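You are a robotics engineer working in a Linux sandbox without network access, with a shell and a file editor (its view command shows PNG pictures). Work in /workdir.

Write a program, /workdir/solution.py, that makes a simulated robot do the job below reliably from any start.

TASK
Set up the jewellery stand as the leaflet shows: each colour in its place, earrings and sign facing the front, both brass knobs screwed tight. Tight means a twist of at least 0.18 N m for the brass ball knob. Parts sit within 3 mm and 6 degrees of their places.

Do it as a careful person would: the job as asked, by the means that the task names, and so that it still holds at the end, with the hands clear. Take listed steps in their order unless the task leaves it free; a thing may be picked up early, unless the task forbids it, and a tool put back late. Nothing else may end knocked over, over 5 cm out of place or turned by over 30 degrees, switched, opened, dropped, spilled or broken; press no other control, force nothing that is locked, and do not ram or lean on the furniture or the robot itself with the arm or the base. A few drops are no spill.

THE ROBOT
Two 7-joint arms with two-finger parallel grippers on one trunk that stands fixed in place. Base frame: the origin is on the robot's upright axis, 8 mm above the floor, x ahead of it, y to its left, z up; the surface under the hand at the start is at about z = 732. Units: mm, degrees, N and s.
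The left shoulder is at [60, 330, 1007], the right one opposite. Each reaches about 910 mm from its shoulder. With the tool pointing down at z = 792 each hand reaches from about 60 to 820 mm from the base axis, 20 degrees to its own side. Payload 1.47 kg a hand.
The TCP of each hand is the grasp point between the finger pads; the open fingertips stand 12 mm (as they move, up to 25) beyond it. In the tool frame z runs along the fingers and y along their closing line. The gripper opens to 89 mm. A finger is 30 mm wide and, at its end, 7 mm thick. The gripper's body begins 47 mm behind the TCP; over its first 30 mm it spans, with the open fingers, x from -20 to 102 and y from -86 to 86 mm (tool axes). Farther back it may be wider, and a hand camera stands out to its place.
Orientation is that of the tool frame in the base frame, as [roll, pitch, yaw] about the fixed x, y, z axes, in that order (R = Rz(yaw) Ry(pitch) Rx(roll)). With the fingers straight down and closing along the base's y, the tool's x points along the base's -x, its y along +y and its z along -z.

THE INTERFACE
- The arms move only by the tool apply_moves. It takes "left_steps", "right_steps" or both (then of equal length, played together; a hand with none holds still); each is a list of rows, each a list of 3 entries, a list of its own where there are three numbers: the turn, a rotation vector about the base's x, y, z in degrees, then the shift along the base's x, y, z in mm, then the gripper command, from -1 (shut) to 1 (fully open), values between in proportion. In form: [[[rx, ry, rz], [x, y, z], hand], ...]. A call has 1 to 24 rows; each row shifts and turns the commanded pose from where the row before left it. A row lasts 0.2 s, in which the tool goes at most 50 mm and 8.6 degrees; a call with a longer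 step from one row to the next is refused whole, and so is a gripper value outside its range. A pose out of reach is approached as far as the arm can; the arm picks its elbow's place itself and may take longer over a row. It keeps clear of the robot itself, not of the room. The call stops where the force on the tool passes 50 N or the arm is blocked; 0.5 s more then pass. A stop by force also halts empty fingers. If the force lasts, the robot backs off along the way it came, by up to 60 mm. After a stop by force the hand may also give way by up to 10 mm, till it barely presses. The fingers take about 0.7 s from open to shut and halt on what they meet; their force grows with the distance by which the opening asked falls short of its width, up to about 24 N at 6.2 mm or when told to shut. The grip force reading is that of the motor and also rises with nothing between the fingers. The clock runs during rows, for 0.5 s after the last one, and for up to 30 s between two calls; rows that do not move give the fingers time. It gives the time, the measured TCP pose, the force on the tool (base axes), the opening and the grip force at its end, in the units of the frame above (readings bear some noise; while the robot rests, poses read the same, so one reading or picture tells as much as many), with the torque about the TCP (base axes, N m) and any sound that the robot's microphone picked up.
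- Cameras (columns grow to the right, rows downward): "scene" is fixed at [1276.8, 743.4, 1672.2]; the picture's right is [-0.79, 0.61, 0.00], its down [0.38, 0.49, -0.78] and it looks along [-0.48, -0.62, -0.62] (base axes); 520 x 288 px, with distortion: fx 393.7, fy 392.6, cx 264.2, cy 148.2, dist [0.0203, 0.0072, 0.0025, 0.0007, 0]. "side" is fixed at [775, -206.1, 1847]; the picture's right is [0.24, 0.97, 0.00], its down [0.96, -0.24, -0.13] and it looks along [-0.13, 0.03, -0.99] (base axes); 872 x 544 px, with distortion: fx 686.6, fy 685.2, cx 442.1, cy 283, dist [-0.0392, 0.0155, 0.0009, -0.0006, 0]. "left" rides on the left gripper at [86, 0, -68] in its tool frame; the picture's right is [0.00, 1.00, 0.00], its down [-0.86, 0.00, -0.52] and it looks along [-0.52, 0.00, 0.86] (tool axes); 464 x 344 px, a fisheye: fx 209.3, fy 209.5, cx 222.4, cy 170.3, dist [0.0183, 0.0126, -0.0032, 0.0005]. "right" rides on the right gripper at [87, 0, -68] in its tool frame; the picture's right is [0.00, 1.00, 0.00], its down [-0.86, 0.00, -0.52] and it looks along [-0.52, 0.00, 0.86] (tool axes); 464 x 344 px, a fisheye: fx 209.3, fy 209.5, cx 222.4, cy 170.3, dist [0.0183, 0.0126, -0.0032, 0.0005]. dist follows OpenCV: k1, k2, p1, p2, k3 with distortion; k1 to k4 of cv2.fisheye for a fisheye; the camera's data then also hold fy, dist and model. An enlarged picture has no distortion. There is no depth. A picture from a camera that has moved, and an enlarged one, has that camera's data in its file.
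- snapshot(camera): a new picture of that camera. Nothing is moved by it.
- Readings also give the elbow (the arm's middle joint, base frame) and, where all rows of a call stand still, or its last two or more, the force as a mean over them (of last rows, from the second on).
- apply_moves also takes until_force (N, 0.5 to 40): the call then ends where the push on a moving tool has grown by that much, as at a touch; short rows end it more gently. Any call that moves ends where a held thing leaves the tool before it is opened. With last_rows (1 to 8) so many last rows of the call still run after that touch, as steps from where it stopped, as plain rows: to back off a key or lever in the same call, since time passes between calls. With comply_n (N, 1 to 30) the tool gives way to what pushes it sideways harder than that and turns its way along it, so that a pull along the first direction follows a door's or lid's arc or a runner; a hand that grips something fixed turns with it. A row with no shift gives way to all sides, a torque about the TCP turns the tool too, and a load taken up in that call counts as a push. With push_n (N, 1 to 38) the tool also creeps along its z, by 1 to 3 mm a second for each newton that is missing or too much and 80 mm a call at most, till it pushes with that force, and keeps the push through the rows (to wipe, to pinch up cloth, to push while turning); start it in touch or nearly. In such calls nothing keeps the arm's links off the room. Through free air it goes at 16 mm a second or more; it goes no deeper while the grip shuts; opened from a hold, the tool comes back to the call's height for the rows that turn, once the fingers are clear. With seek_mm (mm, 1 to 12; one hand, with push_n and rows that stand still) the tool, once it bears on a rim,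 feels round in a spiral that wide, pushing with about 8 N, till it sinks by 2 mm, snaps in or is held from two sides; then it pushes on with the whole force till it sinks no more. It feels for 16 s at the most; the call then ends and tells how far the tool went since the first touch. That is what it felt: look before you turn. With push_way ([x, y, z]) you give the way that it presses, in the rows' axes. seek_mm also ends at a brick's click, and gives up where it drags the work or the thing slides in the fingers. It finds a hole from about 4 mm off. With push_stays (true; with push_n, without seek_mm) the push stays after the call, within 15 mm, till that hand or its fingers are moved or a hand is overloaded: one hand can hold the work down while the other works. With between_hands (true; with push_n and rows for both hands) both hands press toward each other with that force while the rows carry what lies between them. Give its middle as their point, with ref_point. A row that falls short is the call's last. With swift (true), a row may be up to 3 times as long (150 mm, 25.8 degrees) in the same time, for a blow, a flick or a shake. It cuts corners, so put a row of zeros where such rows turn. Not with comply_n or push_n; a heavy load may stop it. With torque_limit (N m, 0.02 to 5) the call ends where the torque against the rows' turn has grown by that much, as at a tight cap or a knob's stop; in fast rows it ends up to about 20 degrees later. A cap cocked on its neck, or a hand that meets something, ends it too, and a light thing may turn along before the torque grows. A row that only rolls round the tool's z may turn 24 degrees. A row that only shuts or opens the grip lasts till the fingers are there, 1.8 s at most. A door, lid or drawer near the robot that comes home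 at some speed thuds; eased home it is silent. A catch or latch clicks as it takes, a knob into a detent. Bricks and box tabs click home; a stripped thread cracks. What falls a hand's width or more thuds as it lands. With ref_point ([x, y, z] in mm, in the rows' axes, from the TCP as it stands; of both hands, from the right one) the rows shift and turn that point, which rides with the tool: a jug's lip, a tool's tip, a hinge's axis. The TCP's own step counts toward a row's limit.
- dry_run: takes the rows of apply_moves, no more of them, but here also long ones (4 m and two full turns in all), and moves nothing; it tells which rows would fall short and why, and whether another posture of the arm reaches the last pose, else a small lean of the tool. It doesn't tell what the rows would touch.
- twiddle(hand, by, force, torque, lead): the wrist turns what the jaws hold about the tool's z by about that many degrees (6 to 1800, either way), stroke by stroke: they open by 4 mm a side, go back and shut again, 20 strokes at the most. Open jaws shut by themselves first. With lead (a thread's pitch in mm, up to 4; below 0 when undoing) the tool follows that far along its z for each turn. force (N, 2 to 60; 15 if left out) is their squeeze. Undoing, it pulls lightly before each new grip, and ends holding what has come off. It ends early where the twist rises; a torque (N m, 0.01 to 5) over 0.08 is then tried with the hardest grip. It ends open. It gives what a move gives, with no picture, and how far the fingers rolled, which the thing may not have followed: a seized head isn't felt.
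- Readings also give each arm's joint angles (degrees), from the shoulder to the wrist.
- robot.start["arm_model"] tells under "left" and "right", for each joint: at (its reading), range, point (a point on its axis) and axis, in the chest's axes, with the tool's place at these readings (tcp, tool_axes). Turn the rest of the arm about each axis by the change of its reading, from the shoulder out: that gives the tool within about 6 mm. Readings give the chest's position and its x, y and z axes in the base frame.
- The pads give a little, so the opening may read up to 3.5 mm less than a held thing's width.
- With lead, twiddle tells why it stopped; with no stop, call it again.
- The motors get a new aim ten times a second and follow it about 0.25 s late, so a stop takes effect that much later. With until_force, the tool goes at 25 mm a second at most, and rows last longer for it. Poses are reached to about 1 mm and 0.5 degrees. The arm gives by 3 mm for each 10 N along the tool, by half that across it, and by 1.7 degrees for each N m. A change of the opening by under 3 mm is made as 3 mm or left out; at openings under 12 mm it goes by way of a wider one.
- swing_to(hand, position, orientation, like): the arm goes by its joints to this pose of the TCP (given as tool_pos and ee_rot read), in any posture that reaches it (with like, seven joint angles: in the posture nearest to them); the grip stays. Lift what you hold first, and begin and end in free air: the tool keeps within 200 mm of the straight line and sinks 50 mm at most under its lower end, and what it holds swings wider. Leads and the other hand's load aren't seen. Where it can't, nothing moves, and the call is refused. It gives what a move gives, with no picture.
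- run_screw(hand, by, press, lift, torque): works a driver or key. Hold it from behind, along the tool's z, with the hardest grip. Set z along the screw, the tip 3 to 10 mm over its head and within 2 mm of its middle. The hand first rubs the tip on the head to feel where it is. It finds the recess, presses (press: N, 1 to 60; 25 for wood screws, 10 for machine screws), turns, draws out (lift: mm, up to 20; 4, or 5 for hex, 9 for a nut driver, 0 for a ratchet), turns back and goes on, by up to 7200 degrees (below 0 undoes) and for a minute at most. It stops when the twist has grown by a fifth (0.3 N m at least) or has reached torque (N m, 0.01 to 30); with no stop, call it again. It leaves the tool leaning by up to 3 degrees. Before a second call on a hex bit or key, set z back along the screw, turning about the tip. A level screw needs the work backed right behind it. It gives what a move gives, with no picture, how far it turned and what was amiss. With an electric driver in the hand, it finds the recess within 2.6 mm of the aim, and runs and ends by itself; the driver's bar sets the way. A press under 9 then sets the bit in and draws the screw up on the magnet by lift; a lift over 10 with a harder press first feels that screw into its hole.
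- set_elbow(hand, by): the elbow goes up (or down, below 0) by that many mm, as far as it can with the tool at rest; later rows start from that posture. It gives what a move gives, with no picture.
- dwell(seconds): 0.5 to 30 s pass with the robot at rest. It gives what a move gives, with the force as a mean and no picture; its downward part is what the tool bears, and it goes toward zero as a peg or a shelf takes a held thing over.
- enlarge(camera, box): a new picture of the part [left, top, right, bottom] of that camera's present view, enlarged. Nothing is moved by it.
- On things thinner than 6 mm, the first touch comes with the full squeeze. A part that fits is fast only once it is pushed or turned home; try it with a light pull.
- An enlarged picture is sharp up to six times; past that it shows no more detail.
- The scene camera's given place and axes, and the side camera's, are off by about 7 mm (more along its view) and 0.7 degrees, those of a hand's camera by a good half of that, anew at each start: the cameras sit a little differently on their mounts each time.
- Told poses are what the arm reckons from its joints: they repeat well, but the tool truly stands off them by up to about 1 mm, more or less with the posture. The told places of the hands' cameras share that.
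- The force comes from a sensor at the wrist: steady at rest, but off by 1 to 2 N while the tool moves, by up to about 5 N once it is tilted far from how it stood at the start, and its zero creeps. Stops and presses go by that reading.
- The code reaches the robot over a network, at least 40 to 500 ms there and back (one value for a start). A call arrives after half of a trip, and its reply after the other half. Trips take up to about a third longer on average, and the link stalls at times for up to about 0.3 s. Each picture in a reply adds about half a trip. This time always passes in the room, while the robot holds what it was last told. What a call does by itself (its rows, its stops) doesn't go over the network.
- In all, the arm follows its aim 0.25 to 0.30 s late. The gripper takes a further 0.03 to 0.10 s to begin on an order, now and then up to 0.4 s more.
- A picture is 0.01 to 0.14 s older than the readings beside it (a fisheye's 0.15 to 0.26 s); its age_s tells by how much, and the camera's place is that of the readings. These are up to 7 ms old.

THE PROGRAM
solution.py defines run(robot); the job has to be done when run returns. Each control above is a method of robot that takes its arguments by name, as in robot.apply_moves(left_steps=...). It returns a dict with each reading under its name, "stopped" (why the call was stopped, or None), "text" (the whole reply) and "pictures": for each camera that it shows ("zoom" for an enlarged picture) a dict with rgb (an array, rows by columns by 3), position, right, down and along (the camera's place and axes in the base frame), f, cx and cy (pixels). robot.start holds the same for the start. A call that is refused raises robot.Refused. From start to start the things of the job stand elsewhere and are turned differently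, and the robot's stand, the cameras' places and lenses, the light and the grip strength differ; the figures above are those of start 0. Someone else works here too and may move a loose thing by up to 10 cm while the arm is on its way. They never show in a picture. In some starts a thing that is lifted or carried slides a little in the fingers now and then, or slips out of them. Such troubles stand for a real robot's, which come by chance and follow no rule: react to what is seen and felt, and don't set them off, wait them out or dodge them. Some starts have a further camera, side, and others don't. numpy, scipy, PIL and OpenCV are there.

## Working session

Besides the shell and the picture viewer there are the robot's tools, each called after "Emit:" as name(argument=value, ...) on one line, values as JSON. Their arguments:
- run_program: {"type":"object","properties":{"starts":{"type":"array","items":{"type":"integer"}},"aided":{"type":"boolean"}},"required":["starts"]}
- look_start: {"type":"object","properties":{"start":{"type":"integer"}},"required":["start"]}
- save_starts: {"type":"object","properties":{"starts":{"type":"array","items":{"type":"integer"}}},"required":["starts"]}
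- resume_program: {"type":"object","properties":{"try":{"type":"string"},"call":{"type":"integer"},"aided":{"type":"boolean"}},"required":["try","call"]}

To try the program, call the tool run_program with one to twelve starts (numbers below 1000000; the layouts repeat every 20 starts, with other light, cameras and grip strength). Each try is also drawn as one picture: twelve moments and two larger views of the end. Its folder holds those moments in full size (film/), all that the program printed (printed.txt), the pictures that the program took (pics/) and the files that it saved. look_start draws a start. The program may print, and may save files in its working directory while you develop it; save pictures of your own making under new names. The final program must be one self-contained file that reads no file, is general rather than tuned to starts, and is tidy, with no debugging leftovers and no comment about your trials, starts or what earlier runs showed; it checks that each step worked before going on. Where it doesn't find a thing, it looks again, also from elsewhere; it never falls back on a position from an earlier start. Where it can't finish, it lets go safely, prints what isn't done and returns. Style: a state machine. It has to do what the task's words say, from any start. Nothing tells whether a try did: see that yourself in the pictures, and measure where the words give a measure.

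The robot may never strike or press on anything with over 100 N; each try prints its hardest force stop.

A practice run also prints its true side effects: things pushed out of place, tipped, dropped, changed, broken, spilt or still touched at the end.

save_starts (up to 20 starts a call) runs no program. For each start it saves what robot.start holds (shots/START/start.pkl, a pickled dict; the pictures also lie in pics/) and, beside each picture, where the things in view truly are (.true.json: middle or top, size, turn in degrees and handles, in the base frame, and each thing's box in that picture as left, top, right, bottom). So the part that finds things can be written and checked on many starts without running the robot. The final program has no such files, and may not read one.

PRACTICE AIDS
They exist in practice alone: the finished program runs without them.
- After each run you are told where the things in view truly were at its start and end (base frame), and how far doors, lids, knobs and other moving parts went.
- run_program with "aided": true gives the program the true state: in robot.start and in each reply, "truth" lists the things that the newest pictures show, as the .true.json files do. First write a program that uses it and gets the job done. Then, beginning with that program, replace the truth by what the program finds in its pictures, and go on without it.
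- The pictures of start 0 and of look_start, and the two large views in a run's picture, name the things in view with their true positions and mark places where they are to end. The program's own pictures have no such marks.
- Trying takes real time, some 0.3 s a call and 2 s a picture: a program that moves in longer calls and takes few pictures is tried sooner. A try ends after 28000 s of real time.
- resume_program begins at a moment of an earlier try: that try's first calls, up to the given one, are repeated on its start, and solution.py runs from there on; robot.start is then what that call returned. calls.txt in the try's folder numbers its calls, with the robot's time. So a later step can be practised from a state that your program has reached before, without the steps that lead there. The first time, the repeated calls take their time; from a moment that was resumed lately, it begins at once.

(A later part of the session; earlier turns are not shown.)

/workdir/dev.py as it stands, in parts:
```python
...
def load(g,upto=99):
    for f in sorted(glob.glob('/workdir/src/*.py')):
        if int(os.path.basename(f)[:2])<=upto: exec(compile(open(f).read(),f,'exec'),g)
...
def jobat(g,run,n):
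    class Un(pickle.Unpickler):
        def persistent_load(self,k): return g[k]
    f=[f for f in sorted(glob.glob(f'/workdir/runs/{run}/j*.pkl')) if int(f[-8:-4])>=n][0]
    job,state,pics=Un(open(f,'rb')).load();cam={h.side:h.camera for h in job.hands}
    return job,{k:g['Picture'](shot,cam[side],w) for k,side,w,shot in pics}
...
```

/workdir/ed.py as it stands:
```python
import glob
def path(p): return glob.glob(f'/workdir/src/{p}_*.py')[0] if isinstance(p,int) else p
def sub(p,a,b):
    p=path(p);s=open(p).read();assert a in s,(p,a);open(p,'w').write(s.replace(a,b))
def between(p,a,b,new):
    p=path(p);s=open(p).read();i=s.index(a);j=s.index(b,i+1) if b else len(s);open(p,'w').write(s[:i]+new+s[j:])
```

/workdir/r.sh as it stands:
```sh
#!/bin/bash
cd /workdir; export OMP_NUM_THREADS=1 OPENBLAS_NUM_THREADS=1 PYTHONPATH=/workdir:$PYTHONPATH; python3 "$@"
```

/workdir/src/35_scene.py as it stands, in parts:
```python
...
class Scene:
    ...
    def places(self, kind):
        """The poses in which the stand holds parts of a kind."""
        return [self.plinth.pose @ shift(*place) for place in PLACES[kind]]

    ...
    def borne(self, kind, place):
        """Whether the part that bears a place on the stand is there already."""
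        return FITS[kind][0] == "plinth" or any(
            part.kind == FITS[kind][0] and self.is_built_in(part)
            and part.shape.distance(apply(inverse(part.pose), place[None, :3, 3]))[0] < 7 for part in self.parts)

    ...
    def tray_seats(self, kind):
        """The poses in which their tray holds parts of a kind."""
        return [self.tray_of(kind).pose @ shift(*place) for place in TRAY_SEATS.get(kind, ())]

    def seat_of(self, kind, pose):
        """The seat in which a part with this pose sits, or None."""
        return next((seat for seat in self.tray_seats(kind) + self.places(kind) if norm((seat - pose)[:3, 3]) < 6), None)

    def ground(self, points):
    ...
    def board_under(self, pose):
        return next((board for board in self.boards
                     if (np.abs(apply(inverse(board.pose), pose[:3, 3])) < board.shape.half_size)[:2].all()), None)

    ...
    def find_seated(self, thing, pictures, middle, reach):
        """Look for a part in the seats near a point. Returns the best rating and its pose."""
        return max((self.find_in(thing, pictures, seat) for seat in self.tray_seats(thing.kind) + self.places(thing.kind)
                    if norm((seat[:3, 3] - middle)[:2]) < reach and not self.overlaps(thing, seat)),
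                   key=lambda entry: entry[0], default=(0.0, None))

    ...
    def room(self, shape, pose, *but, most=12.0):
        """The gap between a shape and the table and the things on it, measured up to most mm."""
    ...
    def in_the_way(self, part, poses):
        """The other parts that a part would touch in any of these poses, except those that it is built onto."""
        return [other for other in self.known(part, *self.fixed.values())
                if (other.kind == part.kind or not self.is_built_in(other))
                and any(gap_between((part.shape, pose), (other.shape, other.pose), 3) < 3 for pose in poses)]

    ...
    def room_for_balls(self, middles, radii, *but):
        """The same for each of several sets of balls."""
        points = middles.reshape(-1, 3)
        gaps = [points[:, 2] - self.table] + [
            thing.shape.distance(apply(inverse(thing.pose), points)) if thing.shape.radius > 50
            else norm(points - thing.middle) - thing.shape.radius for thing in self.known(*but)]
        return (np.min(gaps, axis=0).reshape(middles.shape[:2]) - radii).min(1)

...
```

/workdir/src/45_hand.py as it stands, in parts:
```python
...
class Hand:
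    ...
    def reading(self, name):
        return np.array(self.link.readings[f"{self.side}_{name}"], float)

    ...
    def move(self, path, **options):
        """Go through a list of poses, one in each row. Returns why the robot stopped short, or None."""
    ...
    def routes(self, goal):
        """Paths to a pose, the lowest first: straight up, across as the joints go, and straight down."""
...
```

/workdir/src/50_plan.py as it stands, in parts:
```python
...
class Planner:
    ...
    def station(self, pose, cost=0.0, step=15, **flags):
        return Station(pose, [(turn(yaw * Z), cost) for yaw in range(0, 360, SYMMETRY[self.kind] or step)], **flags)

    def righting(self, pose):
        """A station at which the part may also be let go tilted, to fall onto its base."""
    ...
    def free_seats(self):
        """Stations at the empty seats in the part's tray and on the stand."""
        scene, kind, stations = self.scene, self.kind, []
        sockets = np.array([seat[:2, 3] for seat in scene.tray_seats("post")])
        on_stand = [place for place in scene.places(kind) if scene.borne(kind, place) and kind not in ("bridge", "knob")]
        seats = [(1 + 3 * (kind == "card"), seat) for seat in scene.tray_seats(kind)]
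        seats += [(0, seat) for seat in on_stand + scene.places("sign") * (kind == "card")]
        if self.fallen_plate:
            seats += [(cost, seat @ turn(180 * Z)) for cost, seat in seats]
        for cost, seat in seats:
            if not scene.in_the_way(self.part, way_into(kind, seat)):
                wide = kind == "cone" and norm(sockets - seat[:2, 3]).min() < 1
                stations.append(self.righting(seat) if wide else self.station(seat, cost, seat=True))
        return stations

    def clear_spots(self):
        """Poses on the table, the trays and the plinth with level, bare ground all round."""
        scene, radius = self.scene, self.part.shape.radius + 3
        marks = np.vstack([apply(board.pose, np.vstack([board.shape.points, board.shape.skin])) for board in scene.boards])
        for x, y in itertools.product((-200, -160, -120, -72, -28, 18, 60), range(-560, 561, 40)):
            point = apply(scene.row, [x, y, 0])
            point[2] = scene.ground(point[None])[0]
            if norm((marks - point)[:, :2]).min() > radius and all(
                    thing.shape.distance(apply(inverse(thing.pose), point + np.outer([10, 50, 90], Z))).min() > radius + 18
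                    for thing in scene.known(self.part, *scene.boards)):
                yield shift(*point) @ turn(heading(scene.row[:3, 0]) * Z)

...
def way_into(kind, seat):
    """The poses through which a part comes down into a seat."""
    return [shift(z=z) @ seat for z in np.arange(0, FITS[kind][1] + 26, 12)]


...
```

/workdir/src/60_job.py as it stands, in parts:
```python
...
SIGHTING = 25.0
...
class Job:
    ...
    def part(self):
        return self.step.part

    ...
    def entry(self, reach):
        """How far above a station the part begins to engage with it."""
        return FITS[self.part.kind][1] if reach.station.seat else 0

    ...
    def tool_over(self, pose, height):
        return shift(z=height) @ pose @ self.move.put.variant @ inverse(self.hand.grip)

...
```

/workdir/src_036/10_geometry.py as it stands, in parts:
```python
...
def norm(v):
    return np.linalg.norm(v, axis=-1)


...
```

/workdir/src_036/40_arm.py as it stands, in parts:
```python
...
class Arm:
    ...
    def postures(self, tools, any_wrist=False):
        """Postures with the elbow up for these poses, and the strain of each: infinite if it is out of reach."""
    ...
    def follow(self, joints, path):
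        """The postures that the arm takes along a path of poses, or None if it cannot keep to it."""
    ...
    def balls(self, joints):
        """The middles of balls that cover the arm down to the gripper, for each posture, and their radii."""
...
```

View /workdir/v/a.png

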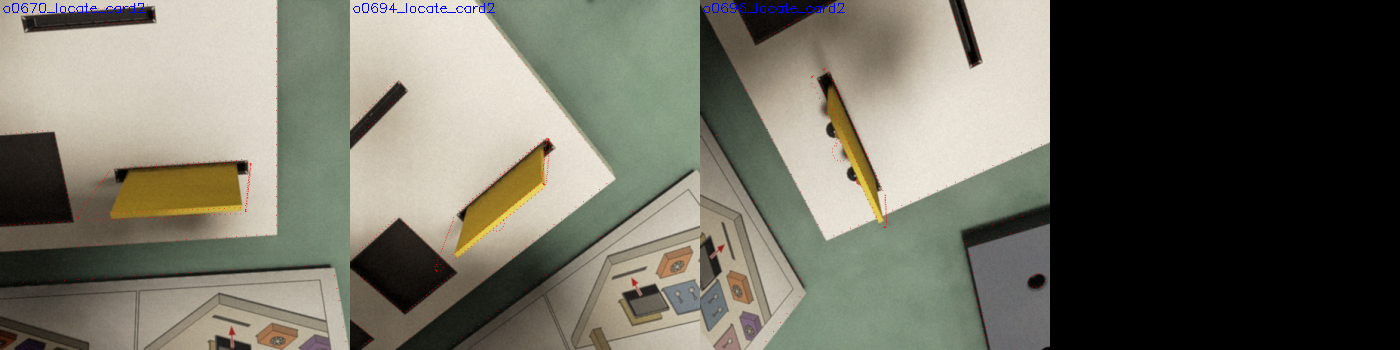

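```bash
cd /workdir && cat > /tmp/e.py <<'E'
from ed import *
sub(35,'''    def seat_of(self, kind, pose):
        """The seat in which a part with this pose sits, or None."""
        return next((seat for seat in self.tray_seats(kind) + self.places(kind) if norm((seat - pose)[:3, 3]) < 6), None)
''','''    def seats(self, kind):
        """All the poses in which a tray or the stand can hold a part. A card also fits into the sign's slot."""
        return self.tray_seats(kind) + self.places(kind) + self.places("sign") * (kind == "card")

    def seat_of(self, kind, pose):
        """The seat in which a part with this pose sits, or None."""
        return next((seat for seat in self.seats(kind) if norm((seat - pose)[:3, 3]) < 6), None)
''')
sub(35,'for seat in self.tray_seats(thing.kind) + self.places(thing.kind)','for seat in self.seats(thing.kind)')
between(50,'        on_stand = [place for place in scene.places(kind) if','    def clear_spots','''        for seat in scene.seats(kind):
            in_tray = scene.board_under(seat) is not scene.plinth
            usable = in_tray or (scene.borne(kind, seat) and kind not in ("bridge", "knob"))
            if usable and not scene.in_the_way(self.part, way_into(kind, seat)):
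                wide = kind == "cone" and norm(sockets - seat[:2, 3]).min() < 1
                cost = in_tray * (4 if kind == "card" else 1)
                stations.append(self.righting(seat) if wide else self.station(seat, cost, seat=True))
        return stations

''')
E
PYTHONPATH=. python3 /tmp/e.py; grep -v 'anchor\|press\|regrip F' runs/038_start68/log.txt | sed 's/ lean -\?[0-9.]* \[(.*//' > /tmp/l; grep -B7 -A5 'not shut on the knob' /tmp/l | cut -c1-140;  grep -A7 'inspect' /tmp/l | head -9 | cut -c1-140
cat > m30.py <<'E'
from dev import *
load(globals())
job,pics=jobat(globals(),sys.argv[1],int(sys.argv[2]));h=job.hand;sc=job.scene
for x in job.hands: x.camera.__dict__.setdefault('bias',np.zeros(3))
goal=job.tool_over(job.move.put.station.pose, job.entry(job.move.put) + SIGHTING)
print(h.reading('joint angles'),h.arm.postures([h.tool,goal]),h.room(h.tool,h.opening),h.room(goal,h.opening))
for path in h.routes(goal):
    q=h.arm.follow(h.reading('joint angles'),path)
    if q is None: print('nofollow',next(i for i in range(1,len(path)+1) if h.arm.follow(h.reading('joint angles'),path[:i]) is None),len(path));continue
    g=sc.room_for_balls(*h.arm.balls(q),h.held);r=[h.room(p,h.opening) for p in path];print(len(path),'balls %.0f@%d'%(g.min(),g.argmin()),'room %.0f@%d'%(min(r),np.argmin(r)),q[g.argmin()].round())
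E
./r.sh m30.py 038_start74 180; ./r.sh m30.py 036_start78 891
```

```text
   fit find_in gold knob 0.88 [ 0.4 -0.1  5.5 -0.6 -0.1 -0. ]
235 verify_knob1 False [0.4 0.  5.5] [-0.6  0.2 45. ]
240 mount_knob1 left 15 lean 0 1s
   call 254 apply_moves stopped in row 6 (left hand): the torque grew by the amount asked; the commanded pose is now the measured one []
272 tighten_knob1 SCREW 1107.5000000000027 0s
   call 274 apply_moves stopped in row 4 (left hand): the torque grew by the amount asked; the commanded pose is now the measured one []
292 tighten_knob1 SCREW 1195.000000000003 0s
301 screw_knob1 SETBACK the fingers have not shut on the knob
303 recover_knob1 0s
308 locate_knob1 gold knob [643.8 247.9 856.5] tilt 0 [ 2.6  1.4 -1. ] 1s
312 mount_knob1 left 15 lean 0 1s
   call 322 apply_moves stopped in row 12 (left hand): the torque grew by the amount asked; the commanded pose is now the measured one []
331 tighten_knob1 VERIFY 895.0000000000023 0s
702 inspect_sign0 5s
706 locate_post1 gold post [644.  247.9 794. ] tilt 1 [-0.2 -0.4  0.2] 1s
711 locate_post0 gold post [674.5   5.9 794.1] tilt 1 [ 0.1  0.7 -0.3] 1s
711 plan_post0 SETBACK no grip takes the gold post to its place for now
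711 recover_post0 0s
715 locate_post0 gold post [674.3   6.1 794.1] tilt 1 [ 0.1 -0.7  0. ] 1s
719 locate_knob0 gold knob [674.3   5.6 854. ] tilt 0 [-0.4 -1.  -2.9] 1s
723 locate_cone1 grey cone [658.4 126.2 856.8] tilt 0 [0.4 0.4 0.1] 3s
--
[ 13.3  71.9  38.7  44.1 -75.4  81.7 -73.5] (array([[ 27.16,  66.28,   0.  ,  47.03, -39.99,  69.05, -79.5 ],
       [ 29.65,  55.55,   0.  ,  51.21,  38.88,  66.45,  93.15]]), array([1.82, 1.57])) 12.0 12.0
35 balls 46@2 room -63@14 [ 13.  71.  41.  45. -72.  82. -62.]
35 balls 61@0 room -52@14 [ 13.  70.  39.  45. -75.  83. -74.]
36 balls 64@0 room -39@16 [ 13.  70.  39.  45. -75.  83. -74.]
37 balls 66@0 room -28@25 [ 13.  70.  39.  45. -75.  83. -75.]
38 balls 69@0 room -33@25 [ 12.  69.  40.  46. -75.  83. -74.]
42 balls 66@0 room -15@25 [ 13.  69.  39.  46. -75.  83. -74.]
45 balls 70@0 room -4@26 [ 12.  68.  40.  47. -75.  83. -74.]
49 balls 70@0 room -1@28 [ 12.  67.  40.  48. -75.  83. -73.]
55 balls 69@0 room -5@32 [ 11.  67.  40.  50. -75.  83. -72.]
[-13.8  52.5  41.1  85.  -60.9  37.7  48.6] (array([[ 16.44,  43.25,   0.  ,  89.18, -13.38,  23.35,  23.35],
       [ 33.5 ,  65.5 ,   0.  ,  46.4 , -16.68,  46.95,  38.34]]), array([0.23, 1.48])) 12.0 12.0
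9 balls -6@8 room 12@0 [ 19.  71.  39.  43. -58.  57.  50.]
9 balls -6@8 room 12@0 [ 19.  71.  39.  43. -58.  57.  50.]
11 balls -6@10 room 12@0 [ 19.  71.  39.  43. -58.  57.  50.]
13 balls -6@12 room 12@0 [ 19.  71.  39.  43. -58.  57.  50.]
15 balls -6@14 room 12@0 [ 19.  71.  39.  43. -59.  57.  50.]
17 balls -6@16 room 12@0 [ 19.  71.  40.  43. -59.  57.  50.]
21 balls -6@20 room 12@0 [ 19.  71.  40.  43. -59.  57.  50.]
24 balls -7@23 room 12@0 [ 19.  72.  40.  43. -59.  57.  50.]
30 balls -6@29 room 12@0 [ 19.  71.  40.  43. -59.  57.  50.]
```

```bash
cd /workdir && df -h . | tail -1 && wc -l src/*.py && cat src/10_geometry.py src/20_kit.py src/30_pictures.py
```

```text
/dev/vda        252G   13G   70G  15% /
   225 src/10_geometry.py
   214 src/20_kit.py
   314 src/30_pictures.py
   347 src/35_scene.py
    94 src/40_arm.py
   293 src/45_hand.py
   391 src/50_plan.py
   118 src/55_look.py
   393 src/60_job.py
  2389 total
import collections
import copy
import enum
import functools
import itertools
from dataclasses import dataclass, field

import cv2
import numpy as np
from scipy.spatial import ConvexHull
from scipy.spatial.transform import Rotation

# ---------------------------------------------------------------------------
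# Geometry. Poses are 4 x 4 matrices; lengths are in mm, angles in degrees.
# ---------------------------------------------------------------------------

X, Y, Z = np.eye(3)


def unit(v):
    v = np.asarray(v, float)
    return v / np.maximum(np.linalg.norm(v, axis=-1, keepdims=True), 1e-12)


def norm(v):
    return np.linalg.norm(v, axis=-1)


def shift(x=0.0, y=0.0, z=0.0):
    pose = np.eye(4)
    pose[:3, 3] = x, y, z
    return pose


def turn(vector, about=None):
    """A turn by a rotation vector, about the origin or about a point."""
    pose = np.eye(4)
    pose[:3, :3] = cv2.Rodrigues(np.radians(np.asarray(vector, float)))[0]
    if about is not None:
        pose[:3, 3] = about - pose[:3, :3] @ about
    return pose


def inverse(pose):
    result = np.eye(4)
    result[:3, :3] = pose[:3, :3].T
    result[:3, 3] = -pose[:3, 3] @ pose[:3, :3]
    return result


def apply(pose, points):
    return np.asarray(points, float) @ pose[:3, :3].T + pose[:3, 3]


def turn_between(start, end):
    """The rotation vector, in base axes, that leads from one pose to another."""
    return Rotation.from_matrix(end[:3, :3] @ start[:3, :3].T).as_rotvec(degrees=True)


def angle(a, b):
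    return float(np.degrees(np.arccos(np.clip(unit(a) @ unit(b), -1, 1))))


def tilt_of(pose):
    return angle(pose[:3, 2], Z)


def swing(a, b):
    """The shortest rotation vector that takes direction a to direction b."""
    axis = np.cross(a, b)
    if norm(axis) < 1e-9:
        axis = np.cross(a, X if abs(a[0]) < 0.9 else Y)
    return unit(axis) * angle(a, b)


def heading(v):
    return float(np.degrees(np.arctan2(v[1], v[0])))


def blend(start, end, share):
    pose = turn(turn_between(start, end) * share) @ start
    pose[:3, 3] = start[:3, 3] + share * (end[:3, 3] - start[:3, 3])
    return pose


def both_ways(values):
    return [0] + [sign * value for value in values for sign in (1, -1)]


def circle(radius, z, count):
    phase = (np.arange(count) + 0.5) * 2 * np.pi / count
    return np.c_[radius * np.cos(phase), radius * np.sin(phase), np.full(count, float(z))]


class Shape:
    """A solid made of convex pieces, with the edges that a camera can see on it.

    Its trim is a set of surface points that differ from its main colour and so tell its sides apart.
    """

    def __init__(self, spacing=1.5):
        self.spacing = spacing
        self.corners, self.planes, self.rounds, self.balls = [], [], [], []
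        self.points = self.tangents = self.trim = np.zeros((0, 3))
        self.middle, self.radius = np.zeros(3), 0.0

    def piece(self, corners):
        corners = np.asarray(corners, float)
        self.corners.append(corners)
        self.planes.append(np.unique(np.round(ConvexHull(corners).equations, 5), axis=0))
        self.cloud = np.vstack(self.corners)
        self.all_planes = np.vstack(self.planes)
        self.first_plane = np.cumsum([0] + [len(p) for p in self.planes[:-1]])
        self.middle = (self.cloud.min(0) + self.cloud.max(0)) / 2
        self.half_size = self.cloud.max(0) - self.middle
        self.radius = norm(self.cloud - self.middle).max()
        return self

    def mark(self, points, tangents):
        self.points = np.vstack([self.points, points])
        self.tangents = np.vstack([self.tangents, np.broadcast_to(unit(tangents), np.shape(points))])
        return self

    def trimmed(self, xs, ys, zs):
        self.trim = np.array(list(itertools.product(xs, ys, zs)), float)
        return self

    def line(self, a, b, spacing=None):
        a, b = np.asarray(a, float), np.asarray(b, float)
        count = max(1, round(norm(b - a) / (spacing or self.spacing)))
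        return self.mark(a + np.outer((np.arange(count) + 1) / (count + 1), b - a), b - a)

    def loop(self, corners, spacing=None):
        for a, b in zip(corners, np.roll(corners, 1, axis=0)):
            self.line(a, b, spacing)
        return self

    def oblong(self, x, y, z, size_x, size_y, spacing=None):
        signs = np.array([[-1, -1, 0], [1, -1, 0], [1, 1, 0], [-1, 1, 0]])
        return self.loop(signs * [size_x / 2, size_y / 2, 0] + [x, y, z], spacing)

    def rim(self, radius, z, x=0.0, y=0.0):
        points = circle(radius, 0, max(12, round(2 * np.pi * radius / self.spacing)))
        return self.mark(points + [x, y, z], np.cross(Z, points))

    def box(self, xs, ys, zs, edges=True, spacing=None, pose=np.eye(4)):
        corners = apply(pose, list(itertools.product(xs, ys, zs)))
        for i, bit in itertools.product(range(8), (1, 2, 4)):
            if edges and not i & bit:
                self.line(corners[i], corners[i | bit], spacing)
        return self.piece(corners)

    def lathe(self, *profile, rims=(0, -1)):
        """A convex body of revolution about z, from (radius, z) pairs."""
        self.rounds += list(zip(profile, profile[1:]))
        for index in rims:
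            self.rim(*profile[index])
        return self.piece(np.vstack([circle(r, z, 20) for r, z in profile]))

    def ball(self, middle, radius):
        self.balls.append((np.array(middle, float), radius))
        return self.piece(middle + radius * np.vstack([np.eye(3), -np.eye(3), circle(0.82, 0.58, 4), circle(0.82, -0.58, 4)]))

    def edges(self, eye):
        """Points and tangents of the creases, and of the outlines seen from the eye."""
        points, tangents = [self.points], [self.tangents]
        for (r0, z0), (r1, z1) in self.rounds:
            cosine = (r0 + (r1 - r0) * (eye[2] - z0) / (z1 - z0)) / max(norm(eye[:2]), 1e-6)
            if abs(cosine) >= 0.97:
                continue
            count = max(1, round(np.hypot(r1 - r0, z1 - z0) / self.spacing))
            for side in (-1, 1):
                phase = np.arctan2(eye[1], eye[0]) + side * np.arccos(cosine)
                out = np.array([np.cos(phase), np.sin(phase), 0])
                along = (r1 - r0) * out + (z1 - z0) * Z
                points.append(r0 * out + z0 * Z + np.outer((np.arange(count) + 0.5) / count, along))
                tangents.append(np.tile(unit(along), (count, 1)))
        for middle, radius in self.balls:
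            out = apply(turn(swing(Z, eye - middle)), circle(1, 0, 16))
            points.append(middle + radius * out)
            tangents.append(np.cross(unit(eye - middle), out))
        return np.vstack(points), np.vstack(tangents)

    def skin(self):
        """Points along the edges of all pieces, for measuring gaps."""
        points = [self.cloud]
        for corners in self.corners:
            hull = ConvexHull(corners)
            for face, side in zip(*np.nonzero(hull.neighbors > np.arange(len(hull.neighbors))[:, None])):
                if hull.equations[face, :3] @ hull.equations[hull.neighbors[face, side], :3] < 0.999:
                    a, b = corners[np.delete(hull.simplices[face], side)]
                    points.append(np.linspace(a, b, int(norm(b - a) / 4) + 2)[1:-1])
        return np.vstack(points)

    def distance(self, points):
        """A lower bound of each point's distance from the solid, negative inside it."""
        heights = points @ self.all_planes[:, :3].T + self.all_planes[:, 3]
        return np.maximum.reduceat(heights, self.first_plane, axis=1).min(1)

    def hides(self, points, eye, grown=0.0):
        """Which of the points the solid hides from the eye."""
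        if not len(points):
            return np.zeros(0, bool)
        normals, offsets = self.all_planes[:, :3], self.all_planes[:, 3] - grown
        here = points @ normals.T + offsets
        fall = here - (normals @ eye + offsets)
        fall[np.abs(fall) < 1e-9] = 1e-9
        crossing = here / fall
        enters = np.maximum.reduceat(np.where(fall > 0, crossing, 0), self.first_plane, axis=1)
        leaves = np.minimum.reduceat(np.where(fall < 0, crossing, 1), self.first_plane, axis=1)
        return (np.maximum(enters, 0) < np.minimum(leaves, 1)).any(1)


def gap_between(first, second, most):
    """The gap between two (shape, pose) pairs, measured up to most mm."""
    if norm(apply(first[1], first[0].middle) - apply(second[1], second[0].middle)) \
            > first[0].radius + second[0].radius + most:
        return most
    for (shape, pose), (other, other_pose) in ((first, second), (second, first)):
        points = apply(inverse(other_pose) @ pose, shape.skin)
        points = points[(np.abs(points - other.middle) < other.half_size + most).all(1)]
        if len(points):
            most = min(most, other.distance(points).min())
    return most
# ---------------------------------------------------------------------------
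# The kit. In each thing's own frame x is its front and z = 0 its underside.
# ---------------------------------------------------------------------------

OPEN = 88.9
NOMINAL_TABLE = 738.0
PLINTH_TOP, TRAY_TOP, RAIL_TOP = 24.0, 16.0, 24.0
POST_FLOOR, SLOT_FLOOR, POCKET_FLOOR, TRAY_POST_FLOOR, TRAY_SLOT_FLOOR = 9.5, 11.0, 18.0, 4.0, 5.0
POST_SHOULDER, POST_HEIGHT, BRIDGE_THICKNESS, PEG, COLLAR_TOP = 86.3, 106.6, 12.0, 9.0, 20.0
KNOB_WIDTH, THREAD_TURNS = 25, 6
POST_X, POST_YS = -66.0, (-122.0, 122.0)
CONE_YS = (-62.0, 0.0, 62.0)
SLOT_X, SLOT_YS = -4.0, (-75.0, 0.0, 75.0)
FRONT_X, POCKET_YS, SIGN_Y = 60.0, (-110.0, -40.0, 30.0), 106.0
TRAY_POST_YS, TRAY_CONE_YS = (-116.0, -56.0), (5.0, 60.0, 115.0)
TRAY_SLOT_X, TRAY_SLOT_YS = -74.8, (-88.0, 0.0, 88.0)

# The leaflet's colours, from left to right as seen from the front.
LEAFLET_COLOURS = {
    "ring": ("gold", "red", "teal"),
    "card": ("pink", "blue", "yellow"),
    "pad": ("green", "purple", "orange"),
}

# Hue, its tolerance, and the range of saturation, in light that makes the trays neutral.
COLOURS = {
    "gold": (44, 14, 0.22, 1.1), "walnut": (23, 10, 0.22, 0.62), "orange": (25, 10, 0.55, 1.1),
    "yellow": (48, 12, 0.4, 1.1), "green": (132, 16, 0.3, 1.1), "teal": (176, 18, 0.1, 1.1),
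    "blue": (213, 16, 0.16, 1.1), "purple": (274, 20, 0.22, 1.1), "pink": (355, 20, 0.11, 0.5),
    "red": (359, 10, 0.33, 1.1), "grey": (0, 999, -1, 0.1), "black": (0, 999, -1, 0.3),
    "cream": (0, 999, -1, 0.16),
}


def finger_tip(opening):
    """How far the fingertips stand beyond the TCP; their links swing out as they close."""
    return np.sqrt(55.0 ** 2 - (opening / 2 - 9.0) ** 2) - 29.9


@functools.lru_cache(maxsize=None)
def hand_shape(opening, whole=True):
    """The gripper in the tool frame: the whole of it, or only what its own camera sees."""
    shape, tip, half = Shape(), finger_tip(opening), opening / 2
    knuckle = np.interp(opening, [0, 45, OPEN], [53, 73, 87])
    profile = [(15.7, -40), (15.7, -3), (14.8, -0.9), (12.7, 0)]
    for side in (-1, 1):
        shape.piece([[sign * x, side * (half + y), tip + z] for x, z in profile for sign in (-1, 1) for y in (0, 7)])
        shape.box((-7.5, 7.5), (side * (half + 6), side * (half + 14)), (tip - 40, tip - 6), edges=False)
        shape.box((-15, 15), (side * (half + 2), side * (half + 19)), (tip - 56, tip - 38), edges=False)
        shape.box((-10, 10), (side * (half + 10), side * (half + 35)), (tip - 75, tip - 50), edges=False)
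        shape.box((-7, 7), (side * 30, side * knuckle), (-90, tip - 60), edges=False)
    shape.box((-24, 24), (-53, 53), (-85, -47), edges=False).box((-37, 37), (-51, 51), (-150, -85), edges=False)
    if whole:
        shape.box((-58, -30), (-20, 20), (-122, -76), edges=False).box((37, 75), (-6, 6), (-125, -88), edges=False)
        shape.box((74, 110), (-14, 14), (-96, -60), edges=False)
    return shape


def finger_shape(opening):
    """The fingers with the edges that they show to the hand camera."""
    shape, tip, half = Shape(1.0), finger_tip(opening), opening / 2 + 0.1
    for side in (-1, 1):
        shape.box((-14, 14), (side * (half + 1), side * (half + 6)), (tip - 30, tip - 2), edges=False)
        shape.line([-15.1, side * half, tip - 32], [-15.1, side * half, tip - 4.5])
        shape.line([-12, side * half, tip - 0.8], [12, side * half, tip - 0.8])
        shape.line([15.6, side * (half + 7), tip - 18], [15.6, side * (half + 7), tip - 4.5])
        shape.line([14.7, side * (half + 2.5), tip - 0.9], [14.7, side * (half + 6.5), tip - 0.9], 0.4)
        shape.line([7.5, side * (half + 14), tip - 28], [7.5, side * (half + 14), tip - 12])
    return shape


def plinth_shape():
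    shape = Shape(2.5).box((-95, 95), (-150, 150), (0, PLINTH_TOP), edges=False)
    shape.oblong(0, 0, PLINTH_TOP, 190, 300, 5.0).oblong(FRONT_X, SIGN_Y, PLINTH_TOP, 6.1, 61.1)
    for x, ys, size in ((POST_X, POST_YS, (16.5, 16.5)), (SLOT_X, SLOT_YS, (5.5, 53)), (FRONT_X, POCKET_YS, (43, 43))):
        for y in ys:
            shape.oblong(x, y, PLINTH_TOP, *size)
    return shape


def leaflet_shape():
    """The leaning sheet, with its origin in the middle of its lower edge, and the prop behind it."""
    rounding = 2 * unit([way for way in itertools.product((-1, 0, 1), repeat=3) if any(way)])
    sheet = np.vstack([rounding + [-2, y, z] for y in (-208, 208) for z in (2, 298)])
    shape = Shape(8.0).piece(apply(turn(-30 * Y), sheet))
    shape.loop(apply(turn(-30 * Y), [[0, -210, 3], [0, 210, 3], [0, 210, 300], [0, -210, 300]]))
    return shape.piece([[x, y, z] for x, z in ((-6, 0), (-200, 0), (-200, 5), (-135, 215)) for y in (-205, 205)])


def bridge_shape():
    shape = Shape(1.2).box((-21, 21), (-140, 140), (0, BRIDGE_THICKNESS), spacing=3.0)
    for radius, ys in ((3.85, POST_YS), (4.2, CONE_YS)):
        for y in ys:
            shape.rim(radius, BRIDGE_THICKNESS, y=y)
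    return shape


def knob_shape():
    shape = Shape(1.5).lathe((12.65, 0.4), (12.65, 11), (12, 12), rims=(0, 1, 2)).lathe((9, 12), (5, 14), rims=(0,))
    return shape.lathe((5, 14), (5, 17), rims=()).lathe((5, 17), (8, 20), (8, 24), (4.5, 27.2), (1, 29.5), rims=(1, 2))


def ring_shape():
    shape, outer, inner = Shape(1.5), circle(11.65, 0, 16), circle(9.35, 0, 16)
    for i in range(16):
        wall = np.array([outer[i - 1], outer[i], inner[i - 1], inner[i]])
        shape.piece(np.vstack([wall, wall + 7.6 * Z]))
    shape.rounds.append(((11.65, 0.5), (11.65, 7.5)))
    return shape.rim(11.65, 0.55).rim(11.65, 7.6).rim(9.15, 0).rim(9.15, 8.45)


def plate_shape(thickness, width, height):
    """An upright plate. Its short edges weigh more, since only they show where it ends when it is seen edge-on."""
    shape = Shape(2.0).box((-thickness / 2, thickness / 2), (-width / 2, width / 2), (0, height))
< truncated lines 352-506 >
...         theta = np.arctan2(off_axis, points[..., 2])
            scale = theta * np.polyval([*shot["dist"][::-1], 1], np.minimum(theta, 1.6) ** 2) / off_axis
        else:
            scale = 1 / np.maximum(points[..., 2], 1.0)
        return points[..., :2] * scale[..., None] * [shot["f"], shot.get("fy", shot["f"])] + [shot["cx"], shot["cy"]]

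    def project(self, points):
        return self.lens(apply(inverse(self.pose), points))

    def covers(self, pixels, border=3):
        inside = ((pixels >= border) & (pixels <= self.size - 1 - border)).all(-1)
        if self.shot.get("model") == "fisheye":
            inside &= norm(pixels - [self.shot["cx"], self.shot["cy"]]) < 1.08 * self.shot["f"]
        return inside

    def ray(self, pixel):
        shot = self.shot
        flat = (np.asarray(pixel, float) - [shot["cx"], shot["cy"]]) / [shot["f"], shot.get("fy", shot["f"])]
        if shot.get("model") == "fisheye":
            theta = np.linspace(0, 1.5, 200)
            bent = theta * np.polyval([*shot["dist"][::-1], 1], theta ** 2)
            flat = unit(flat) * np.tan(np.interp(norm(flat), bent, theta))[..., None]
        return unit(np.insert(flat, 2, 1, axis=-1)) @ self.pose[:3, :3].T

    def at_height(self, ray, z):
        return self.eye + ray * (z - self.eye[2]) / min(ray[2], -0.05)

    def scale(self, point):
        """Pixels for each mm at a point."""
        across = unit(np.cross(point - self.eye, self.pose[:3, 1]))
        return max(0.05, float(norm(self.project(point + across) - self.project(point))))

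    def free(self, points, blockers):
        """Which of the points are in the picture and hidden by nothing."""
        seen = self.covers(self.project(points))
        if not seen.any():
            return seen
        eye, middle = self.eye, points.mean(0)
        spread, line = norm(points - middle).max(), unit(middle - eye)
        for grown, group in ((1.0, [(hand_shape(round(self.opening), False), self.tool)]), (-0.5, blockers)):
            for shape, pose in group:
                if norm(np.cross(apply(pose, shape.middle) - eye, line)) < 1.3 * spread + shape.radius:
                    back = inverse(pose)
                    seen[seen] = ~shape.hides(apply(back, points[seen]), apply(back, eye), grown)
        return seen

    def outline(self, shape, pose, blockers):
        """The visible edge points of a shape: in its own frame, as pixels, and their normals."""
        to_camera = inverse(self.pose) @ pose
        eye = inverse(to_camera)[:3, 3]
        points, tangents = shape.edges(eye)
        seen = ~shape.hides(points, eye, -0.12) & (np.abs((unit(points - eye) * tangents).sum(1)) < 0.97)
        points, tangents = points[seen], tangents[seen]
        if blockers is None:
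            seen = self.covers(self.lens(apply(to_camera, points)))
        else:
            seen = self.free(apply(pose, points), blockers)
        points, tangents = points[seen], tangents[seen]
        pixels = self.lens(apply(to_camera, points))
        along = unit(self.lens(apply(to_camera, points + 0.1 * tangents)) - pixels)
        return points, pixels, along[:, ::-1] * [1, -1]

    def silhouette(self, shape, pose, border):
        """A mask of the pixels that a shape covers, and the pixel at the mask's upper left corner."""
        pieces = [self.project(apply(pose, corners)) for corners in shape.corners]
        corner = np.floor(np.clip(np.vstack(pieces).min(0), -self.size, self.size)).astype(int) - border
        size = np.clip(np.vstack(pieces).max(0), corner, 2 * self.size).astype(int) + border + 2 - corner
        mask = np.zeros(size[::-1], np.uint8)
        for pixels in pieces:
            cv2.fillConvexPoly(mask, cv2.convexHull(np.int32(8 * np.clip(pixels - corner, -1e4, 1e4))), 1, shift=3)
        return mask, corner

    def tint(self, colour):
        """How well each pixel matches a colour (0 to 1)."""
        if colour not in self.tints:
            hue, saturation, value = cv2.split(cv2.cvtColor(self.rgb * self.camera.gains, cv2.COLOR_RGB2HSV))
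            saturation = saturation * np.clip((254 - self.rgb.min(2)) / 20, 0, 1)
            wanted, tolerance, least, most = COLOURS[colour]
            match = np.clip(2.5 - 2 * np.abs((hue - wanted + 180) % 360 - 180) / tolerance, 0, 1)
            match *= np.clip(0.5 + np.minimum(saturation - least, most - saturation) / 0.07, 0, 1)
            if colour == "black":
                match *= np.clip(2.5 - 4 * value / np.median(value), 0, 1)
            self.tints[colour] = match.astype(np.float32)
        return self.tints[colour]

    def from_above(self, middle, half, cell):
        """The picture redrawn on the level plane round a point, with pixels of cell mm."""
        result, count = copy.copy(self), int(half / cell)
        looking_down = shift(*self.eye) @ turn(180 * X)
        result.aim = inverse(self.pose) @ looking_down
        x, y, height = apply(inverse(looking_down), middle) / cell
        rows, columns = cell * np.mgrid[-count:count + 1, -count:count + 1]
        points = middle + np.dstack([columns, -rows, 0 * rows])
        smooth = cv2.GaussianBlur(np.float32(self.shot["rgb"]), (0, 0), max(0.1, 0.35 * cell * self.scale(middle)))
        result.develop({"rgb": sample(smooth, self.project(points)), "f": height, "cx": count - x, "cy": count - y})
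        coarse = points[::4, ::4]
        seen = np.float32(self.free(coarse.reshape(-1, 3), [])).reshape(coarse.shape[:2])
        return result, cv2.erode(cv2.resize(seen, tuple(result.size)), np.ones((5, 5)))

    def edges_near(self, pixels, normals, reach):
        """Offsets along the normals at which the picture has edges, and how clear each is (0 to 1)."""
        steps = np.arange(-np.ceil(reach) - 1, np.ceil(reach) + 2)
        spots = pixels[:, None] + steps[None, :, None] * normals[:, None]
        slope_u, slope_v, colour = (sample(image, spots) for image in (*self.slopes, self.rgb))
        nu, nv = normals[:, 0, None, None], normals[:, 1, None, None]
        across, along = norm(slope_u * nu + slope_v * nv), norm(slope_v * nu - slope_u * nv)
        before, here, after = across[:, :-2], across[:, 1:-1], across[:, 2:]
        peak = (here >= before) & (here > after) & (here > 2.5 * self.grain) & (here > 1.7 * along[:, 1:-1])
        offsets = steps[1:-1] + np.clip(0.5 * (before - after) / np.minimum(before + after - 2 * here, -1e-6), -1, 1)
        faint = 2.5 * self.grain + 0.012 * norm(colour[:, 1:-1])
        return offsets, peak * here / (here + faint)


def sample(image, pixels):
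    return cv2.remap(image, np.clip(pixels, -1e4, 1e4).astype(np.float32), None, cv2.INTER_LINEAR,
                     borderMode=cv2.BORDER_REPLICATE)


def adjust(sights, spreads, reach):
    """Find the parameters that lay shapes on the edges in pictures.

    Each sight is (picture, shape, pose as a function of the parameters, blockers). The parameters
    start at zero and are believed to lie within their spreads; edges are sought within reach mm.
    """
    spreads = np.asarray(spreads, float)
    values = np.zeros(len(spreads))
    nudges = 0.01 * np.eye(len(spreads))
    for width in [w for w in (16, 10, 6, 4, 2.5, 1.6, 1.0, 0.6) if w <= reach] + [0.4]:
        matches = []
        for picture, shape, pose_of, blockers in sights:
            pose = pose_of(values)
            points, pixels, normals = picture.outline(shape, pose, blockers)
            if len(points):
                span = max(1.5, width * picture.scale(apply(pose, points.mean(0))))
                offsets, clear = picture.edges_near(pixels, normals, min(span, 60))
                matches.append((picture, pose_of, points, pixels, normals, span, offsets, clear))
        for narrowing in (0.6, 0.45, 0.35):
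            matrix, vector = np.diag(spreads ** -2), -values * spreads ** -2
            for picture, pose_of, points, pixels, normals, span, offsets, clear in matches:
                to_camera = inverse(picture.pose)
                poses = np.array([to_camera @ pose_of(v) for v in (values, *(values + nudges))])
                seen = picture.lens(points @ poses[:, :3, :3].transpose(0, 2, 1) + poses[:, None, :3, 3])
                moved = ((seen - pixels) * normals).sum(2)
                gaps = offsets - moved[0][:, None]
                trust = clear * np.exp(-0.5 * (gaps / (narrowing * span)) ** 2)
                best = np.arange(len(points)), trust.argmax(1)
                slopes = (moved[1:] - moved[0]) / 0.01
                weighted = slopes * trust[best] / max(1.0, 0.5 * span) ** 2
                matrix += weighted @ slopes.T
                vector += weighted @ gaps[best]
            values += np.linalg.solve(matrix, vector)
    return values


def edge_matches(picture, shape, pose, blockers, slack=0.3):
    """How well the picture bears out each visible edge point of a shape (0 to 1), and the edge's normal there."""
    points, pixels, normals = picture.outline(shape, pose, blockers)
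    if not len(points):
        return np.zeros(0), normals
    span = max(0.8, slack * picture.scale(apply(pose, points.mean(0))))
    offsets, clear = picture.edges_near(pixels, normals, 2.5 * span)
    return (np.minimum(1.4 * clear, 1) * np.exp(-0.5 * (offsets / span) ** 2)).max(1), normals


def edge_support(picture, shape, pose, blockers, slack=0.3):
    """How well the picture's edges bear out a pose (0 to 1), and on how many points that rests."""
    matches = edge_matches(picture, shape, pose, blockers, slack)[0]
    return float(matches.sum() / max(len(matches), 1)), len(matches)


def fit(pictures, shape, pose, blockers, reach=4.0, rise=3.0, tilt=0.01, spin=10.0):
    """Refine a pose. Rise, tilt and spin tell how far its height and its angles may be off."""
    middle = apply(pose, shape.middle)

    def pose_of(values):
        return shift(*values[:3]) @ turn(values[3:], middle) @ pose

    sights = [(picture, shape, pose_of, blockers) for picture in pictures]
    return pose_of(adjust(sights, [2 * reach, 2 * reach, rise, tilt, tilt, spin], reach))


def likeness(picture, shape, colour, pose, blockers):
    """How well a picture shows a thing at a pose (0 to 1), and how much the picture can tell about it."""
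    support, count = edge_support(picture, shape, pose, blockers, 0.4)
    mask, corner = picture.silhouette(shape, pose, 1)
    pixels = np.argwhere(mask)[::max(1, int(mask.sum()) // 150), ::-1] + corner
    if count < 8 or not len(pixels):
        return 0.0, 0.0
    back, middle = inverse(pose), apply(pose, shape.middle)
    depths = norm(middle - picture.eye) + np.linspace(-1, 1, 15) * shape.radius
    along = picture.eye + picture.ray(pixels)[:, None] * depths[:, None]
    inside = np.maximum(shape.distance(apply(back, along).reshape(-1, 3)), 0).reshape(len(pixels), -1)
    seen = picture.free(along[np.arange(len(pixels)), inside.argmin(1)] + 1.5 * Z, blockers)
    if not seen.any():
        return 0.0, 0.0
    where = tuple(pixels[seen, ::-1].T)
    glare = picture.rgb[where].min(1) > 225
    score = support * min(1.0, 0.2 + 1.5 * np.maximum(picture.tint(colour)[where], 0.4 * glare).mean())
    trim = apply(pose, shape.trim[~shape.hides(shape.trim, apply(back, picture.eye), -0.12)])
    body = cv2.convexHull(np.float32(picture.project(apply(pose, shape.corners[0]))))
    trim = [pixel for pixel in picture.project(trim[picture.free(trim, blockers)])
            if cv2.pointPolygonTest(body, tuple(pixel), True) > 2]
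    if trim:
        score *= 1.12 - 0.24 * sample(picture.tint(colour), np.array([trim])).mean()
    return score, seen.mean() * min(3.0, picture.scale(middle))


class Finder:
    """Slides the outlines of shapes over a picture that has been redrawn from above."""

    BINS, PAD = 12, 140

    def __init__(self, picture, middle, half, cell, blockers=()):
        self.view, self.seen = picture.from_above(middle, half, cell)
        for shape, pose in blockers:
            mask, corner = self.view.silhouette(shape, pose, 0)
            self.seen *= 1 - cv2.warpAffine(mask, np.c_[np.eye(2), corner], self.seen.shape)
        (slope_u, slope_v), layers = self.view.slopes, []
        faint = 2.5 * self.view.grain + 0.02 * norm(self.view.rgb)
        for phase in np.arange(self.BINS) * np.pi / self.BINS:
            cosine, sine = np.float32([np.cos(phase), np.sin(phase)])
            across, along = norm(slope_u * cosine + slope_v * sine), norm(slope_v * cosine - slope_u * sine)
            clear = cv2.GaussianBlur((across > 2.8 * along) * across ** 2 / (across ** 2 + faint ** 2), (0, 0), 0.6)
            layers.append(np.pad(np.float32(clear * self.seen), self.PAD))
        self.edges = np.array(layers)
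        self.edges -= cv2.blur(self.edges.mean(0), (15, 15))
        self.cell, self.tints = cell, {}

    def tint(self, colour):
        if colour not in self.tints:
            self.tints[colour] = np.pad(self.view.tint(colour) * self.seen, self.PAD)
        return self.tints[colour]

    def spots(self, colour, apart, most):
        """The pixels round which there is most of a colour together with edges."""
        weight = cv2.GaussianBlur(self.tint(colour) * self.edges.max(0), (0, 0), 0.4 * apart / self.cell)
        weight, found = weight[self.PAD:-self.PAD, self.PAD:-self.PAD].copy(), []
        while len(found) < most and weight.max() > 0.02:
            found.append(np.unravel_index(weight.argmax(), weight.shape)[::-1])
            cv2.circle(weight, found[-1], int(apart / self.cell), 0, -1)
        return found

    def slide(self, shape, colour, pose, reach, blockers=None):
        """The best match within reach mm of a pose, and the line of sight on which the shape's middle then lies."""
        _, pixels, normals = self.view.outline(shape, pose, blockers)
        span, rim = int(reach / self.cell), max(2, int(4 / self.cell))
        mask, corner = self.view.silhouette(shape, pose, rim)
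        left, top = corner + self.PAD - span
        patch = self.tint(colour)[max(top, 0):top + len(mask) + 2 * span, max(left, 0):left + mask.shape[1] + 2 * span]
        if len(pixels) < 8 or patch.shape != (len(mask) + 2 * span, mask.shape[1] + 2 * span):
            return 0.0, -Z
        bins = np.round(np.arctan2(normals[:, 1], normals[:, 0]) * self.BINS / np.pi).astype(int) % self.BINS
        scores = np.zeros((2 * span + 1,) * 2, np.float32)
        for layer, (u, v) in zip(bins, np.round(pixels).astype(int) + self.PAD):
            scores += self.edges[layer, v - span:v + span + 1, u - span:u + span + 1]
        around = cv2.dilate(mask, np.ones((2 * rim + 1,) * 2)) - mask
        kernel = np.float32(mask / max(1, mask.sum()) - 0.5 * around / max(1, around.sum()))
        scores = scores / len(pixels) + 0.5 * cv2.matchTemplate(patch, kernel, cv2.TM_CCORR)
        moved = np.array(np.unravel_index(scores.argmax(), scores.shape)[::-1]) - span
        return float(scores.max()), self.view.ray(self.view.project(apply(pose, shape.middle)) + moved)
```

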